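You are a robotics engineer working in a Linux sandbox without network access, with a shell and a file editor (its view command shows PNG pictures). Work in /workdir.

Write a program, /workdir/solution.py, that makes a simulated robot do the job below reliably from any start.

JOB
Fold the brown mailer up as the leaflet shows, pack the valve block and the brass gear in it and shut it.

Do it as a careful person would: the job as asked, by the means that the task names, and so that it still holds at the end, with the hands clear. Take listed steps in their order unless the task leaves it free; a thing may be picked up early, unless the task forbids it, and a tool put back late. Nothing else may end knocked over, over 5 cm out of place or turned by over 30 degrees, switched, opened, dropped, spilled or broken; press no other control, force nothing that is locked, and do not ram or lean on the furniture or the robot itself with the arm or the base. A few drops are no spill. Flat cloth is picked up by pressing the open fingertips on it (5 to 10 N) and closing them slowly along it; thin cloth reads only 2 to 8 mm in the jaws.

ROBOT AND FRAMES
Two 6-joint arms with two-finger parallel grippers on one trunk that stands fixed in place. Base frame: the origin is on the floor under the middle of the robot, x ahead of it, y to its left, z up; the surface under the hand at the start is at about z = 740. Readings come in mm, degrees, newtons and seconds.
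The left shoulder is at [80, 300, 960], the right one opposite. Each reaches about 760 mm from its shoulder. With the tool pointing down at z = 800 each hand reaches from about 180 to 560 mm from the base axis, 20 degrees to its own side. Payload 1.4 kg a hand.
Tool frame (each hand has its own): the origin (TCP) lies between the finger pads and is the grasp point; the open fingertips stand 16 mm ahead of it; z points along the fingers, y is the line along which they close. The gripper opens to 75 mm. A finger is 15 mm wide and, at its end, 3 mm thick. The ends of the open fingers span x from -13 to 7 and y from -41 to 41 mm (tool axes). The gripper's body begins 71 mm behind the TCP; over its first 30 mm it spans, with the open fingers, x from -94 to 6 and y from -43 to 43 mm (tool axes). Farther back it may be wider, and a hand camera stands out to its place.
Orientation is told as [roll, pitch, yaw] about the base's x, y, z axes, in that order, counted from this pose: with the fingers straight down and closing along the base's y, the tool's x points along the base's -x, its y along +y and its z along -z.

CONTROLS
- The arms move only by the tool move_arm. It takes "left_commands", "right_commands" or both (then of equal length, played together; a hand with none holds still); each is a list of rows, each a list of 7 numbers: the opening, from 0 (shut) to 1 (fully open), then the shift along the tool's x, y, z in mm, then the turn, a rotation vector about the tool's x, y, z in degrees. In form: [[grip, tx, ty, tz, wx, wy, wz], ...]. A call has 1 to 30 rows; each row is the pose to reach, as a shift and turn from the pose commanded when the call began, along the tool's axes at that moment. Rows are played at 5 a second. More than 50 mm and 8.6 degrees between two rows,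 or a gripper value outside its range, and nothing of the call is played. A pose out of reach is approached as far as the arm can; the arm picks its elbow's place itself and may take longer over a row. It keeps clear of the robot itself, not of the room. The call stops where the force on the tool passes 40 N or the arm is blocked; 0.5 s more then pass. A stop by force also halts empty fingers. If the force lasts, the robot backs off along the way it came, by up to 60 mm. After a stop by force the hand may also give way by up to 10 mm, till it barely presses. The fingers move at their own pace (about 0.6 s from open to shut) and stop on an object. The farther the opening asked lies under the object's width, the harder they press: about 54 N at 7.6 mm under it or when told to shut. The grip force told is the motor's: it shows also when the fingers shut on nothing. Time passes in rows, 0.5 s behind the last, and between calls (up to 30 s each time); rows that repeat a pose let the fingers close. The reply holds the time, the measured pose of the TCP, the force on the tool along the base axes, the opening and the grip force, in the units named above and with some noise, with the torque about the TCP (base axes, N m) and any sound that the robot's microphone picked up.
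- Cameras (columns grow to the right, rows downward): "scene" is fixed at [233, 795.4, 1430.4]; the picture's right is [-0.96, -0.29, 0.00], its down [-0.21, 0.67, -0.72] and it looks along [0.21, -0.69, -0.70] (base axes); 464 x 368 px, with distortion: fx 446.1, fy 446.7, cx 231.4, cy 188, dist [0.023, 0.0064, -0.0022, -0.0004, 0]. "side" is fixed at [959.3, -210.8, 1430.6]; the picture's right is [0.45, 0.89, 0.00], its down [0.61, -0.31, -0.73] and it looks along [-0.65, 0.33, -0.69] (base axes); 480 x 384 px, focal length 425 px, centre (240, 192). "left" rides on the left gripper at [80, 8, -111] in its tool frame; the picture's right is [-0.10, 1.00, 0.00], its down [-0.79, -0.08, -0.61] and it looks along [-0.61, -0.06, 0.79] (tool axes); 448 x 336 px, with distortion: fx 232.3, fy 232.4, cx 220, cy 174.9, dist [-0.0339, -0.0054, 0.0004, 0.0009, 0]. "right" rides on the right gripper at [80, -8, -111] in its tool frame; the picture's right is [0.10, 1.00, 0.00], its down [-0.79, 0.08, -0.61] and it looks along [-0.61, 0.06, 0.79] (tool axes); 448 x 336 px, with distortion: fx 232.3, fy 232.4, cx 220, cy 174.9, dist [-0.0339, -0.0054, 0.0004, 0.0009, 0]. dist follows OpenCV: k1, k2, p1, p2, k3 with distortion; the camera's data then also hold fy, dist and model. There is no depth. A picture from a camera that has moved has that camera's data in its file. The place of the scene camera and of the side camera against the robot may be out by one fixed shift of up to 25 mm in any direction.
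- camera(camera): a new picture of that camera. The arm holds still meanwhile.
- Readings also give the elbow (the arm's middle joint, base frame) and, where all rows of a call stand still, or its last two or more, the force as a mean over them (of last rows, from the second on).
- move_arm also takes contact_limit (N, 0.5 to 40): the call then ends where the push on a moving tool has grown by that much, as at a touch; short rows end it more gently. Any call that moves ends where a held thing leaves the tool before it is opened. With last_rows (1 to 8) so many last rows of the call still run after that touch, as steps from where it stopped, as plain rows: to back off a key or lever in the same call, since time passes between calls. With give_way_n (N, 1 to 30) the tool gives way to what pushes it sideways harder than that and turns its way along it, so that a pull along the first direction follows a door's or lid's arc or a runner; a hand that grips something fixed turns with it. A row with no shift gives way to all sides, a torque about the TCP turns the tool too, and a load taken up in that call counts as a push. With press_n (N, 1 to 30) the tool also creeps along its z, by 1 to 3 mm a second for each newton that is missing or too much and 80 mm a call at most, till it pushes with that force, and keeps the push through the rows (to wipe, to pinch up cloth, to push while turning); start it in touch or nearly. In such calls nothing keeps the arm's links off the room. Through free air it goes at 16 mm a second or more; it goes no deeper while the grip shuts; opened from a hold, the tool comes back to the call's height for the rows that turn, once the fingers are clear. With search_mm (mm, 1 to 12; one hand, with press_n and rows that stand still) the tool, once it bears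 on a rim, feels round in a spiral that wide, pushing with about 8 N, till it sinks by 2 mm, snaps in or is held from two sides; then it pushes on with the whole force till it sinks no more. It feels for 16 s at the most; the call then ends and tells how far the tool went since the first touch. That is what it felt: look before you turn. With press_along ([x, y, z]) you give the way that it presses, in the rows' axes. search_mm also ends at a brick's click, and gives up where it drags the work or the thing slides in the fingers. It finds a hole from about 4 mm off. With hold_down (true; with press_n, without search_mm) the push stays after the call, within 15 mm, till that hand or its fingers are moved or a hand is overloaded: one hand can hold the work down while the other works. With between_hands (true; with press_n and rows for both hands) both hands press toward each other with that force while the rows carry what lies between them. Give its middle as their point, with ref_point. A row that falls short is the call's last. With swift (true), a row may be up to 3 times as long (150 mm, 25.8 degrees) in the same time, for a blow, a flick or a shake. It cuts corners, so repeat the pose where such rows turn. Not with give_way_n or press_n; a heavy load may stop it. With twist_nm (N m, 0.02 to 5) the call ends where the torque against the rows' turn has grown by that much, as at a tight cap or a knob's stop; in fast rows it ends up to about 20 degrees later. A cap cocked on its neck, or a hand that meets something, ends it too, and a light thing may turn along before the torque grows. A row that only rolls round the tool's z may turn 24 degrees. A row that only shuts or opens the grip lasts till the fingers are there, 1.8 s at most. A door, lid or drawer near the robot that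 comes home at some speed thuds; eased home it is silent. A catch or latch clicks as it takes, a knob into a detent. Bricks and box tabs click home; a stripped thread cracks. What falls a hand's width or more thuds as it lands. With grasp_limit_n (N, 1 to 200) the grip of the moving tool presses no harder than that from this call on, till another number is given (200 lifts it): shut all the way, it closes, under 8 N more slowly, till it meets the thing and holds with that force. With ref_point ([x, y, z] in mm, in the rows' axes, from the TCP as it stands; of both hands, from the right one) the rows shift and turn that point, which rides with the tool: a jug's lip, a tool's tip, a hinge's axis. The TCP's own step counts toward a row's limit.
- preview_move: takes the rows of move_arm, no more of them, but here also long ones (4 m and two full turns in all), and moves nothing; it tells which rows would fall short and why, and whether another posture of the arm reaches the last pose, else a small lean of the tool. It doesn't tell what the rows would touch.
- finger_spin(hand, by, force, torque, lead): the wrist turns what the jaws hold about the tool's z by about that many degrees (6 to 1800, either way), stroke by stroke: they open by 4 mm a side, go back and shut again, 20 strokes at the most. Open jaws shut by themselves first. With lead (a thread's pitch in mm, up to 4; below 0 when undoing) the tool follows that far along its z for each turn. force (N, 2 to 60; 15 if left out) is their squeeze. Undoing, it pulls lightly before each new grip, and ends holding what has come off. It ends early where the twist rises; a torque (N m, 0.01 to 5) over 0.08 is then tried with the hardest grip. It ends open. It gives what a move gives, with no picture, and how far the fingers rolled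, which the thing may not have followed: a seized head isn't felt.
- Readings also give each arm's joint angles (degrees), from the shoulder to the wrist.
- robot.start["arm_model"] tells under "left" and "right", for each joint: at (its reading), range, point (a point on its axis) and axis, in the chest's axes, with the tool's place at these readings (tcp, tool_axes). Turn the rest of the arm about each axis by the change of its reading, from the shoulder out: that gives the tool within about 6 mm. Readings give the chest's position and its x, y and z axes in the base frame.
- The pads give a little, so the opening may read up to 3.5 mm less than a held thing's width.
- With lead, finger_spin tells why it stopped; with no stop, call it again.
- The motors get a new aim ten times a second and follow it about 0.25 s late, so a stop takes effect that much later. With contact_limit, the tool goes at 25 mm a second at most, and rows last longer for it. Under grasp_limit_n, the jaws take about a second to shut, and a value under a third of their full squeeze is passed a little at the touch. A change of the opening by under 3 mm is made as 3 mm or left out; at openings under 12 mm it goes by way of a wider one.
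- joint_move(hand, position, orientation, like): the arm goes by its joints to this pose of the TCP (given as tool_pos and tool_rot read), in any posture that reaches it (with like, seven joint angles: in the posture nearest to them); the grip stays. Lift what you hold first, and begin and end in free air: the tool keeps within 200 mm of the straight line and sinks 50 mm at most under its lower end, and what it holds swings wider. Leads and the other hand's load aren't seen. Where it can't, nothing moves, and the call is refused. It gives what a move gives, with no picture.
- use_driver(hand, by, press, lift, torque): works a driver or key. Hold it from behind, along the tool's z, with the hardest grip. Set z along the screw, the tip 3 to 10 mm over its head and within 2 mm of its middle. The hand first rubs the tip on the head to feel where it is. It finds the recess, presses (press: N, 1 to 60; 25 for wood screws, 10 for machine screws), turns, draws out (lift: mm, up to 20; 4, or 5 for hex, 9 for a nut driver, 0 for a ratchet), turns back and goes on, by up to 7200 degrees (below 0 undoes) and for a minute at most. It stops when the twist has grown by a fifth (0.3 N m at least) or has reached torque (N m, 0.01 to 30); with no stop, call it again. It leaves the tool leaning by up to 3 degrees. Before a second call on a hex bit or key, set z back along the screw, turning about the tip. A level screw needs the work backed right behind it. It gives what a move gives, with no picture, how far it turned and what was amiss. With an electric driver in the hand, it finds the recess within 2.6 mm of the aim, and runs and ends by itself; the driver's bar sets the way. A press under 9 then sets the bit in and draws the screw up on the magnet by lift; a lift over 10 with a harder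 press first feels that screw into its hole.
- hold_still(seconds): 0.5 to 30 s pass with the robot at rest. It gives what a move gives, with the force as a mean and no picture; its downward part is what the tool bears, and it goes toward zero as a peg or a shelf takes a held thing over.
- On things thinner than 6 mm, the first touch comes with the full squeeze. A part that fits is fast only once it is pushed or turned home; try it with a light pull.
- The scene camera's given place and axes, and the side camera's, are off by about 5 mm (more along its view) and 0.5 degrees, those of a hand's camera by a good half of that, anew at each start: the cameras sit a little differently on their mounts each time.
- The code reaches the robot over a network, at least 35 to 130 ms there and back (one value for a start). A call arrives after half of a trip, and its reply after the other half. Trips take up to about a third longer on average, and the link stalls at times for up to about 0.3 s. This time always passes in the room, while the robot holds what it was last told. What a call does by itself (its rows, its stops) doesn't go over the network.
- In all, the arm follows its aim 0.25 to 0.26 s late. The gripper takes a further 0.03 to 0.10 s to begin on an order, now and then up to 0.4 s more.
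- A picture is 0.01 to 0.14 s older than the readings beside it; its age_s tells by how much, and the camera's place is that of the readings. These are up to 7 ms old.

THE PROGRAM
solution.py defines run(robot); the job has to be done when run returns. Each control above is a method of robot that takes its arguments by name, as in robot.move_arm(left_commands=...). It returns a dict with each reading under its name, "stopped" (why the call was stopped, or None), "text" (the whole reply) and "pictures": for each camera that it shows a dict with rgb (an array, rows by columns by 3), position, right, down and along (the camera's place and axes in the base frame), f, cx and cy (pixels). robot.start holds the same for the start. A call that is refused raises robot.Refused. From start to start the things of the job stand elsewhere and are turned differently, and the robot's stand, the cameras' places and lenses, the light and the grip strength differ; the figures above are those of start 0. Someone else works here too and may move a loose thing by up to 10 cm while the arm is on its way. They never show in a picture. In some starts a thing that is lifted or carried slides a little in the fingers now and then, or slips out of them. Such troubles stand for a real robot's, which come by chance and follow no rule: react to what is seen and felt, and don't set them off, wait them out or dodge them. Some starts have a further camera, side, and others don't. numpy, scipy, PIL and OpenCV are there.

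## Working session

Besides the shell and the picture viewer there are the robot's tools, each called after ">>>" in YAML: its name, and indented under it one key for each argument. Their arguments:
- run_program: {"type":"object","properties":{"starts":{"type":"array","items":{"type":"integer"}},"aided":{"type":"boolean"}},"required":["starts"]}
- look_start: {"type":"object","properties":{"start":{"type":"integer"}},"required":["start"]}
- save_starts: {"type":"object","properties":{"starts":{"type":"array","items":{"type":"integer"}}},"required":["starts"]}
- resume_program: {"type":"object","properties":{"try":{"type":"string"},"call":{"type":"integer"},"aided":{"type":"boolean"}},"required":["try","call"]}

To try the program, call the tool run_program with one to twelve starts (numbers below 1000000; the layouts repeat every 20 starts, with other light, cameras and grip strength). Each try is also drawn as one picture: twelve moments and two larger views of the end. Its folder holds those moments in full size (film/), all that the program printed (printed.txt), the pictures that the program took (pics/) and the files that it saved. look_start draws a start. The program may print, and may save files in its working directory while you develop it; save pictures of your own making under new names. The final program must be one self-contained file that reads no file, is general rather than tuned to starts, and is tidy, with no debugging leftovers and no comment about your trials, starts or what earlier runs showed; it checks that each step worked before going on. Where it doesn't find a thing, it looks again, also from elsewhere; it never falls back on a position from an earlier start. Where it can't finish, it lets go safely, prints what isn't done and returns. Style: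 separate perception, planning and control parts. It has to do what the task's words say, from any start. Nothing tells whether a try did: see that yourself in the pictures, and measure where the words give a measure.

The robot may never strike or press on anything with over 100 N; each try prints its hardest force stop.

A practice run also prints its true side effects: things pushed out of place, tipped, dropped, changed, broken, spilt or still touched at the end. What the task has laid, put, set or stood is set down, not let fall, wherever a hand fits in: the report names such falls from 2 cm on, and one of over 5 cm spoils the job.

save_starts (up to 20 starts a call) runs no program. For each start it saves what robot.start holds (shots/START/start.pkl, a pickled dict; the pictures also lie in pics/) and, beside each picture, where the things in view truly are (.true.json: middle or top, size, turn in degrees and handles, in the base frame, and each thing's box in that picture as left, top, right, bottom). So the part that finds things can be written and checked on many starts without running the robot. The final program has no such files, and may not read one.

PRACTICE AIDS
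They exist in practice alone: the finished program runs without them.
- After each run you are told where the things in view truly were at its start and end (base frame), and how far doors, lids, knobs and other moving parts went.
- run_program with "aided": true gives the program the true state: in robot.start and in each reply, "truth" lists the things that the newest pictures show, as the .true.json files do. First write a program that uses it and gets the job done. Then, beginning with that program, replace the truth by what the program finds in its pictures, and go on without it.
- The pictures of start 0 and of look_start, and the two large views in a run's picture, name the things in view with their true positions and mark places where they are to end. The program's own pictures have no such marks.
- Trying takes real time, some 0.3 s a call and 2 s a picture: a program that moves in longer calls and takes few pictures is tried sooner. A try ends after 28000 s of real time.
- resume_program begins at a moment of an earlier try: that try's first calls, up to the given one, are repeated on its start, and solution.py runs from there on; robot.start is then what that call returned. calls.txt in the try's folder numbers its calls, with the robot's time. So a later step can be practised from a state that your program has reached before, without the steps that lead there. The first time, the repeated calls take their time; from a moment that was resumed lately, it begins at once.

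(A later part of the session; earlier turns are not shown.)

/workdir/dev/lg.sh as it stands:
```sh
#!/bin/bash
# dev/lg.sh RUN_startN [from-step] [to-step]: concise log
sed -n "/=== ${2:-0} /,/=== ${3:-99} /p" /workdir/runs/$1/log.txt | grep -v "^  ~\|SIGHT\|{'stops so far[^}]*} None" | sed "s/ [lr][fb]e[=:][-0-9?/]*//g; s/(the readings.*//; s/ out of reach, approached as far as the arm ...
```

>>> resume_program:
  try: "085_start18"
  call: 117
  aided: true

```text
start 18: the program ran to its end; ended at 374 s after 69 calls; force stops 0; side effects: none; picture: runs/089_start18/film.png
truly, at the start (base frame, mm): brown mailer middle [430.0, 82.0, 741.0], turned -82.0 degrees; valve block middle [481.0, 479.0, 748.0], turned -95.0 degrees; brown mailer inside top [434.0, 83.0, 743.0], turned -82.0 degrees; brass gear middle [488.0, -265.0, 748.0], turned -96.0 degrees; brown mailer left wall top middle [408.0, 246.0, 741.0], turned to 0.0 degrees (shut 90.0, open 0.0); brown mailer left inner wall middle [403.0, 280.0, 741.0], turned to 0.0 degrees (shut 90.0, open 0.0); brown mailer left outer wall middle [413.0, 211.0, 741.0], turned to -0.0 degrees (shut 90.0, open 0.0); brown mailer left front ear middle [328.0, 189.0, 741.0], turned to -0.0 degrees (shut 90.0, open 0.0); brown mailer left back ear middle [500.0, 213.0, 741.0], turned to 0.0 degrees (shut 90.0, open 0.0); brown mailer right front ear middle [360.0, -48.0, 741.0], turned to -0.0 degrees (shut 90.0, open 0.0); brown mailer front wall middle [343.0, 70.0, 741.0], turned to 0.0 degrees (shut 90.0, open 0.0); brown mailer back wall middle [517.0, 94.0, 741.0], turned to -0.0 degrees (shut 90.0, open 0.0); brown mailer right outer wall middle [448.0, -47.0, 741.0], turned to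 -0.0 degrees (shut 90.0, open 0.0); brown mailer left lid wing middle [588.0, 215.0, 741.0], turned to 0.0 degrees (shut 90.0, open 0.0); brown mailer right wall top middle [452.0, -81.0, 741.0], turned to 0.0 degrees (shut 90.0, open 0.0); brown mailer right inner wall middle [457.0, -115.0, 741.0], turned to 0.0 degrees (shut 90.0, open 0.0)
truly, at the end (base frame, mm): brown mailer middle [416.0, 2.0, 742.0], turned -90.0 degrees; valve block middle [481.0, 479.0, 748.0], turned -95.0 degrees; brown mailer inside top [420.0, 2.0, 743.0], turned -90.0 degrees; brass gear middle [427.0, -394.0, 748.0], turned -110.0 degrees; brown mailer left inner wall middle [415.0, 202.0, 742.0], turned to 0.7 degrees (shut 90.0, open 0.0); brown mailer right inner wall middle [417.0, -197.0, 743.0], turned to 0.9 degrees (shut 90.0, open 0.0); brown mailer left front ear middle [345.0, 117.0, 772.0], turned to -37.1 degrees (shut 90.0, open 0.0); brown mailer right front ear middle [346.0, -113.0, 772.0], turned to -37.1 degrees (shut 90.0, open 0.0); brown mailer left wall top middle [415.0, 167.0, 742.0], turned to 0.7 degrees (shut 90.0, open 0.0); brown mailer right wall top middle [417.0, -162.0, 742.0], turned to 0.9 degrees (shut 90.0, open 0.0); brown mailer left outer wall middle [416.0, 132.0, 742.0], turned to 0.0 degrees (shut 90.0, open 0.0); brown mailer right outer wall middle [417.0, -128.0, 742.0], turned to 0.0 degrees (shut 90.0, open 0.0); brown mailer left back ear middle [491.0, 120.0, 768.0], turned to 26.4 degrees (shut 90.0, open 0.0); brown mailer right back ear middle [498.0, -117.0, 758.0], turned to 0.0 degrees (shut 90.0, open 0.0); brown mailer front wall middle [360.0, 2.0, 773.0], turned to 91.3 degrees (shut 90.0, open 0.0); brown mailer left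 lid wing middle [570.0, 113.0, 808.0], turned to 0.0 degrees (shut 90.0, open 0.0)
truly, parts that move: brown mailer left wall top turns from 90 (shut) to 0 (open) degrees: 0 at the start, 0 to 0.7 on the way, 0.7 at the end; brown mailer left inner wall turns from 90 (shut) to 0 (open) degrees: 0 at the start, 0 to 0.8 on the way, 0.7 at the end; brown mailer left outer wall turns from 90 (shut) to 0 (open) degrees: -0 at the start, -0 to 0.3 on the way, 0 at the end; brown mailer left front ear turns from 90 (shut) to 0 (open) degrees: -0 at the start, -74.8 to -0 on the way, -37.1 at the end; brown mailer left back ear turns from 90 (shut) to 0 (open) degrees: 0 at the start, 0 to 26.8 on the way, 26.4 at the end; brown mailer right front ear turns from 90 (shut) to 0 (open) degrees: -0 at the start, -74.8 to -0 on the way, -37.1 at the end; brown mailer front wall turns from 90 (shut) to 0 (open) degrees: 0 at the start, 0 to 160.2 on the way, 91.3 at the end; brown mailer back wall turns from 90 (shut) to 0 (open) degrees: -0 at the start, -0 to 40.3 on the way, 34.3 at the end
416.4 2.4 y0.3 t0 F=91 B=34? lfe=-37 lbe=26 rfe=-37
```

```bash
cd /workdir && R=$(ls runs | tail -1); dev/lg.sh $R 3 | cut -c1-110; grep lift_edge runs/$R/trace.txt | sed -n 2,4p | cut -d' ' -f4- | cut -c1-170
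```

```text
=== 3 front wall call 117 t=228
#133 t=258 SEE0 418.3 1.0 y0.3 t0 B=40? | err [-1.5 -0.  -0.1] B:32/40 0.57 1s
#148 t=295 SEE1 416.6 2.0 y0.2 t0 F=8 B=34 | err [-0.1  1.8  0.3] F:14/8 0.63 3s
#161 t=328 SEE2 416.4 2.0 y0.2 t0 F=51 B=34 | err [-1.3  1.1  0.1]  0.54 3s
#181 t=368 SEE3 416.4 2.4 y0.3 t0 F=91 B=34 | err [-0.9  1.9 -0.1] B:40/34 0.60 8s
=== 4 END call 181 t=368
PRINT 416.4 2.4 y0.3 t0 F=91 B=34?
at=-114,24,28 err=9.2,3.7,3.1 ff=16,0,-1 P=15,-2,0 F=15 w=75 | r at=36,8,5 err=-10.2,-2.9,-8.2 ff=-8,-0,-16 P=-9,5,-25 F=28 w=0 >> F=27
at=-76,24,62 err=40.7,-1.0,-0.5 ff=10,0,-12 P=4,-3,-0 F=5 w=40 | r at=36,8,5 err=-10.7,-2.8,-8.0 ff=-8,-0,-16 P=-9,5,-24 F=27 w=0 >> x=417 F=8
at=-118,24,40 err=4.1,-0.7,0.0 ff=0,0,0 P=-3,2,1 F=4 w=68 | r at=36,8,5 err=-5.6,-2.4,-5.7 ff=0,0,-16 P=-4,4,-24 F=25 w=0 >> 
```

```bash
cd /workdir && ls && ls src dev | head -150 && wc -l src/*
```

```text
dev
pics
runs
shots
solution.py
src
start0
dev:
an1.py
an2.py
an3.py
an4.py
base.py
blank.png
build.sh
c1.py
c2.py
c3.py
c4.py
c5.py
c6.py
calib.pkl
chk.py
d1.py
d2.py
d20.py
d21.py
d22.py
d23.py
dbg.py
dbg_old.py
design.py
design2.py
design3.py
dry.py
e1.py
e2.py
e3.py
e4.py
e5.py
e6.py
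e7.py
fit0.py
geo.py
lay.py
lg.sh
load.py
m_scene0.png
m_scene1.png
m_side.png
m_side0.png
m_side1.png
mont.py
old_job.py
p1.py
p10.py
p11.py
p12.py
p13.py
p14.py
p15.py
p16.py
p17.py
p18.py
p19.py
p2.py
p3.py
p4.py
p5.py
p6.py
p7.py
p8.py
p9.py
q1.py
q2.py
q3.py
s0_left.png
s0_right.png
s0_scene.png
s0_side.png
seq.py
src_c10
states.py
sub.py
sum.py
t.png
v1.py
v2.py
v2d.py
v3.py
x1.py
x10.py
x11.py
x12.py
x13.py
x14.py
x15.py
x16.py
x17.py
x18.py
x2.py
x3.py
x4.py
x40.py
x41.py
x5.py
x6.py
x7.py
x8.py
x9.py
xP.py
xT.py
xU.py

src:
a_geometry.py
b_models.py
c_perception.py
d_planning.py
e_control.py
f_job.py
  112 src/a_geometry.py
  211 src/b_models.py
  421 src/c_perception.py
  421 src/d_planning.py
  496 src/e_control.py
  386 src/f_job.py
 2047 total
```

```bash
cd /workdir && cat src/f_job.py
```

```text
# ======================================================================
# The job: each step is tried, looked at, and tried again if need be
# ======================================================================

WORK_SPAN = (369.0, 391.0)  # the mailer's distance at which the hands have room and reach
ITEMS = (BLOCK, GEAR)


class Unfinished(Exception):
    """A step could not be done."""


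class Job(Worker):

    def __init__(self, body):
        super().__init__(body)
        self.expected, self.expected_frame = {}, None
        self.bent = set()  # creases that have been worked on
        self.views = []  # the newest pictures
        self.items = {}  # name -> frame where the item was last seen
        self.brought = set()  # items that have been carried to the box

    @property
    def angles(self):
        return self.mailer.angles

    # ---- looking

    def look_from(self, hands, posts):
        views = []
        for way in posts:
            self.post(hands, way, way)
            views += [self.body.look(hand) for hand in hands]
        self.rest(*hands)
        return views

    def survey(self):
        """Finds the flat blank, calibrates both arms against it and measures the table."""
        for _ in range(3):
            self.rest(*HANDS)
            views = self.look_from(HANDS, LOOKOUTS + SEARCH[:1])
            for hand in HANDS:
                views += self.look_from([hand], SURVEY)
            frame, fit = find_blank(views)
            if fit < 0.3:
                continue
            for hand in HANDS:
                self.body[hand].card_colour = card_colour([view for view in views if view.hand == hand], frame)
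            for view in views:
                view.balance(self.body[view.hand].card_colour)
            sightings = [sighting for sighting in (Sighting(view, frame) for view in views) if sighting.good]
            if len(sightings) < 10:
                continue
            calibrations, frame, sightings = calibrate({hand: self.body[hand].calibration for hand in HANDS}, frame, sightings)
            if min(sum(s.view.hand == hand for s in sightings) for hand in HANDS) < 5:
                continue
            for hand in HANDS:
                self.body[hand].calibration = calibrations[hand]
            for view in views:
                view.pose = calibrations[view.hand].camera(view.joints, view.reported)
            self.body.table, self.mailer, self.views = Table(views, frame), Mailer(frame), views
            return
        raise Unfinished("the flat mailer was not found")

    def expect(self, angles):
        self.expected.update(angles)
        self.bent.update(angles)

    def see(self):
        """Looks at the mailer with the free hands and fits the model to what they show."""
        spread = {name: 6.0 if name in self.bent else 1.0 for name in CREASES}
        hoped = Mailer(self.mailer.frame if self.expected_frame is None else self.expected_frame, {**self.angles, **self.expected})
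        for posts in (LOOKOUTS, LOOKOUTS + SEARCH):
            hands = [hand for hand in HANDS if hand not in self.holds]
            self.rest(*hands)
            self.views = self.look_from(hands, posts)
            seen, agreement = self.recognise([hoped, self.mailer], list(self.expected), spread)
            if agreement > 0.4:
                self.mailer, self.expected, self.expected_frame = seen, {}, None
                return
            self.free_hands()
        raise Unfinished("the mailer was lost from sight")

    def recognise(self, guesses, loose, spread):
        tracker = Tracker(self.views)
        seen = tracker.fit(guesses, loose, spread)
        return seen, tracker.agreement(seen)

    def attempt(self, what, done, act, tries=3):
        for _ in range(tries):
            if done():
                return
            try:
                act()
            except Trouble as trouble:
                print(f"{what}: {trouble}")
                self.back_off()
            self.see()
        if not done():
            raise Unfinished(what)

    # ---- items

    def best_sight(self, item, views):
        raised = [outline for outline in self.mailer.outlines().values() if outline[:, 2].max() > TABLE + 20]
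        for view in views:
            view.hide(raised, 2)
        return max((find_item(view, item, self.body.table) for view in views), key=lambda found: found[1], default=(None, 0))

    def search(self, item):
        """Where an item lies, roughly."""
        for posts in ([], SEARCH[:2], SEARCH[2:] + LOOKOUTS):
            if posts:
                self.views = self.look_from(HANDS, posts)
            frame, fit = self.best_sight(item, self.views)
            if fit > 0.7:
                return frame
        if fit < 0.3:
            raise Trouble(f"the {item.name} was not found")
        return frame

    def approach(self, item):
        """Brings a hand over an item and looks at it from there; tells how to take it."""
        frame = self.items.pop(item.name, None)
        frame, self.views = self.search(item) if frame is None else frame, []
        hand, skip = "left" if frame[1, 3] > 0 else "right", 0
        for _ in range(5):
            options = (grasp for grasp in grasps(hand, item, frame) if grasp.reachable(self.body[hand].model, self.body.table))
            grasp = next(options, None)
            if grasp is None:
                raise Trouble(f"the {item.name} is out of reach")
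            hover = withdrawn(grasp._replace(tilt=grasp.tilt - 15 * skip).way(OPENING), HOVER)
            self.body.move(hand, hover, hover, **BRISK)
            seen, fit = self.best_sight(item, [self.body.look(hand)])
            if seen is not None and fit > 0.4:
                moved = inverse(frame) @ seen
                turned, frame = 0 if item.round else wrap(yaw_of(moved), 180), seen
                if fit > 0.72 and not skip and np.linalg.norm(moved[:2, 3]) < 15 and abs(turned) < 8:
                    return grasp._replace(frame=on_table(*seen[:2, 3], yaw_of(grasp.frame) + turned, TABLE))
            elif skip:
                break
            skip = int(fit <= 0.4)
        raise Trouble(f"the {item.name} is not where it was")

    def reach_for(self, item):
        """Puts the open fingers round an item and makes sure that it is still there."""
        grasp = self.approach(item)
        self.straddle(item, grasp)
        seen, fit = self.best_sight(item, [self.body.look(grasp.hand)])
        if fit > 0.5 and np.linalg.norm((seen - grasp.frame)[:2, 3]) > 8:
            raise Trouble(f"the {item.name} has been moved")
        return grasp

    def set_aside(self, item, grasp, goal):
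        arm, table = self.body[grasp.hand].model, self.body.table
        options = (grasp._replace(frame=frame) for frame in parking_places(grasp.hand, item, table, self.mailer.frame, goal))
        parking = next((option for option in options if option.reachable(arm, table)), None)
        if parking is None:
            raise Trouble(f"there is no room for the {item.name}")
        self.put_aside(item, grasp, parking)
        self.rest(grasp.hand)

    def make_room(self):
        """Items that lie where the blank or the hands will pass are set aside."""
        surveyed, goal = self.views, on_table(np.mean(self.first_span()), 0, 0, TABLE)
        for item in ITEMS:
            self.views = surveyed
            for _ in range(6):
                try:
                    frame = self.items[item.name] = self.search(item)
                    if out_of_the_way(item, frame, self.mailer.frame, goal):
                        break
                    self.set_aside(item, self.reach_for(item), goal)
                except Trouble as trouble:
                    print(f"setting the {item.name} aside: {trouble}")
                    self.back_off()
                self.views = []
            else:
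                raise Unfinished(f"the {item.name} could not be set aside")

    def look_into_box(self, hand):
        self.travel(hand, *OVER_BOX, OVER_BOX[-1])
        view = self.body.look(hand)
        self.travel(hand, OVER_BOX[0])
        self.rest(hand)
        return view

    def pack(self, item):
        def act():
            self.centre()
            grasp = self.reach_for(item)
            if grasp.tilt == PACKING_TILT and not grasp.lean:
                self.brought.add(item.name)
                self.put_in(item, grasp)
            else:
                self.set_aside(item, grasp, self.mailer.frame)

        def done():
            hands = sorted(HANDS, key=lambda hand: -SIDE[hand] * item.spot[1])
            return item.name in self.brought and any(share_in_box(self.look_into_box(hand), item, self.mailer.frame) > 0.2 for hand in hands)

        self.attempt(f"packing the {item.name}", done, act, 6)

    # ---- folding

    def centre(self, span=WORK_SPAN):
        """Slides the mailer in front of the robot, squared to it; a hold is not given up for a trifle."""
        def done():
            frame, leeway = self.mailer.frame, 1.5 if self.holds else 1.0
            off = np.abs([frame[0, 3] - np.mean(span), frame[1, 3], yaw_of(frame)])
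            return (off < leeway * np.array([np.ptp(span) / 2, 15, 2.5])).all()

        def act():
            self.free_hands()
            yaw = yaw_of(self.mailer.frame)
            self.expected_frame = on_table(np.mean(span), 0, yaw - np.clip(yaw, -45, 45), TABLE)
            if self.angles["front"] > 65:
                self.slide_box("left", self.expected_frame)
            else:
                self.slide_blank(self.expected_frame)

        self.attempt("sliding the mailer into reach", done, act, 6)

    def first_span(self):
        """Where the flat blank has room between the robot and the leaflet."""
        farthest = min(self.body.table.far - 303, 350)
        return max(farthest - 30, min(farthest - 16, 268)), farthest

    def start_back_wall(self):
        """Raises the back wall, with the lid on it, far enough that a finger can get under the lid."""
        def act():
            self.centre(self.first_span())
            self.hold("right", HOLD_FOR_BACK)
            if self.angles["back"] > 14:
                self.expect({"back": 40, "lid": 0})
                self.push_lid("left", 90)
            elif self.angles["left back ear"] > 14:
                self.expect({"back": 24, "left back ear": 27})
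                self.lift_by_ear_root("left")
            else:
                self.expect({"left back ear": 27})
                self.lift_edge("left", BACK_EAR, 58)

        self.attempt("raising the back wall", lambda: self.angles["back"] > 35, act, 8)

    def raise_front_wall(self):
        def act():
            self.centre(max(348, self.body.table.near + 130) + np.array([0, 28]))
            self.hold("right", HOLD_FOR_FRONT)
            if self.angles["front"] > 18:
                self.expect({"front": 90, "left front ear": -38, "right front ear": -38})
                self.push_front_wall("left")
            else:
                self.expect({"front": 38})
                self.lift_edge("left", FRONT, 72)

        self.attempt("raising the front wall", lambda: self.angles["front"] > 76, act, 6)

    def finish_back_wall(self):
        """An ear that is bent far in meets the side wall soon after the back wall has passed upright."""
        def act():
            self.centre(min(370, self.body.table.far - 280) - np.array([22, 0]))
            self.hold("right", HOLD_OUTSIDE)
            self.expect({"back": 55, "lid": 0})
            self.push_lid("left", 118 if self.angles["left back ear"] < 37 else 98)

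        self.attempt("raising the back wall", lambda: self.angles["back"] > 44, act)

    def fold_ears(self, hand):
        def act(wall):
            self.centre()
            self.hold(OTHER[hand], HOLD_ASIDE)
            self.expect({f"{hand} {wall} ear": 88, wall: self.angles[wall] - 12})
            self.fold_ear(hand, wall)

        for wall in ("back", "front"):
            self.attempt(f"folding the {hand} {wall} ear in", lambda: self.angles[f"{hand} {wall} ear"] > 68, lambda: act(wall))

    def square_front_wall(self):
        def act():
            self.centre()
            self.hold("left", HOLD_ASIDE)
            self.expect({"front": 90})
            self.nudge_front_wall("right")

        self.attempt("standing the front wall upright", lambda: self.angles["front"] > 85, act)

    def lock_side(self, hand):
        """The left side is rolled while the right hand holds the back wall up; the left side then serves to hold the box."""
        parts = [f"{hand} {part}" for part in SIDE_PARTS]

        def hold_box():
            if not self.holding("left", on_rim):
                self.free_hands()
                self.travel("left", on_rim(24, 70), on_rim(24, 6))
                self.hold_side("left")

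        def act():
            self.centre()
            if hand == "right":
                hold_box()
            if self.mailer.height(f"{hand} inner") < 22:
                if hand == "left":
                    self.hold("right", HOLD_ASIDE)
                self.expect(dict(zip(parts, (10, 10))))
                return self.lift_edge(hand, SIDE_WALL, 48)
            self.expect({**dict.fromkeys(parts, 90), "back": 90})
            if hand == "left":
                self.free_hands()
                self.hold_back_wall("right")
            self.raise_side(hand)
            if hand == "left":
                self.turn_back_wall("right", 90)
            self.roll_side(hand)
            for _ in range(3):
                if self.seat_side(hand):
                    break
            self.travel(hand, on_rim(24, 70))
            self.free_hands()

        def done():
            outer, rim, inner = (self.angles[part] for part in parts)
            return outer > 80 and rim + inner > 150

        self.attempt(f"locking the {hand} side", done, act, 5)

    def fold_wing_in(self, hand):
        def act():
            self.centre()
            self.free_hands()
            self.hold_front_wall(OTHER[hand])
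            self.expect({f"{hand} wing": 90})
            self.fold_wing(hand)
            self.rest(hand)
            self.free_hands()

        self.attempt(f"folding the {hand} wing", lambda: self.angles[f"{hand} wing"] > 80, act)

    def shut(self):
        def act():
            self.centre()
            if self.angles["lid"] > 15:
                self.expect({"lid": 90, "tuck": 88})
                self.shut_lid("left")
            elif self.angles["tuck"] > 42:
                self.expect({"lid": 26, "tuck": 82})
                self.crease_lid("left")
            else:
                self.expect({"lid": 0, "tuck": 55})
                self.bend_tuck("left")

        self.attempt("shutting the lid", lambda: self.angles["lid"] > 84, act, 8)

    def steps(self):
        """What has to be done, in its order."""
        return [("finding the mailer", self.survey),
                ("making room", self.make_room),
                ("back wall", self.start_back_wall),
                ("front wall", self.raise_front_wall),
                ("back wall upright", self.finish_back_wall),
                ("left ears", lambda: self.fold_ears("left")),
                ("right ears", lambda: self.fold_ears("right")),
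                ("front wall upright", self.square_front_wall),
                ("left side", lambda: self.lock_side("left")),
                ("right side", lambda: self.lock_side("right")),
                ("gear", lambda: self.pack(GEAR)),
                ("valve block", lambda: self.pack(BLOCK)),
                ("left wing", lambda: self.fold_wing_in("left")),
                ("right wing", lambda: self.fold_wing_in("right")),
                ("lid", self.shut)]


def run(robot):
    job = Job(Body(robot))
    steps = job.steps()
    try:
        while steps:
            steps[0][1]()
            steps.pop(0)
        job.free_hands()
    except (Unfinished, Trouble) as trouble:
        print(f"Stopped at: {trouble}. Not done: {', '.join(name for name, _ in steps)}.")
        try:
            job.back_off()
        except Trouble as further:
            print(f"The hands could not be drawn back: {further}")
```

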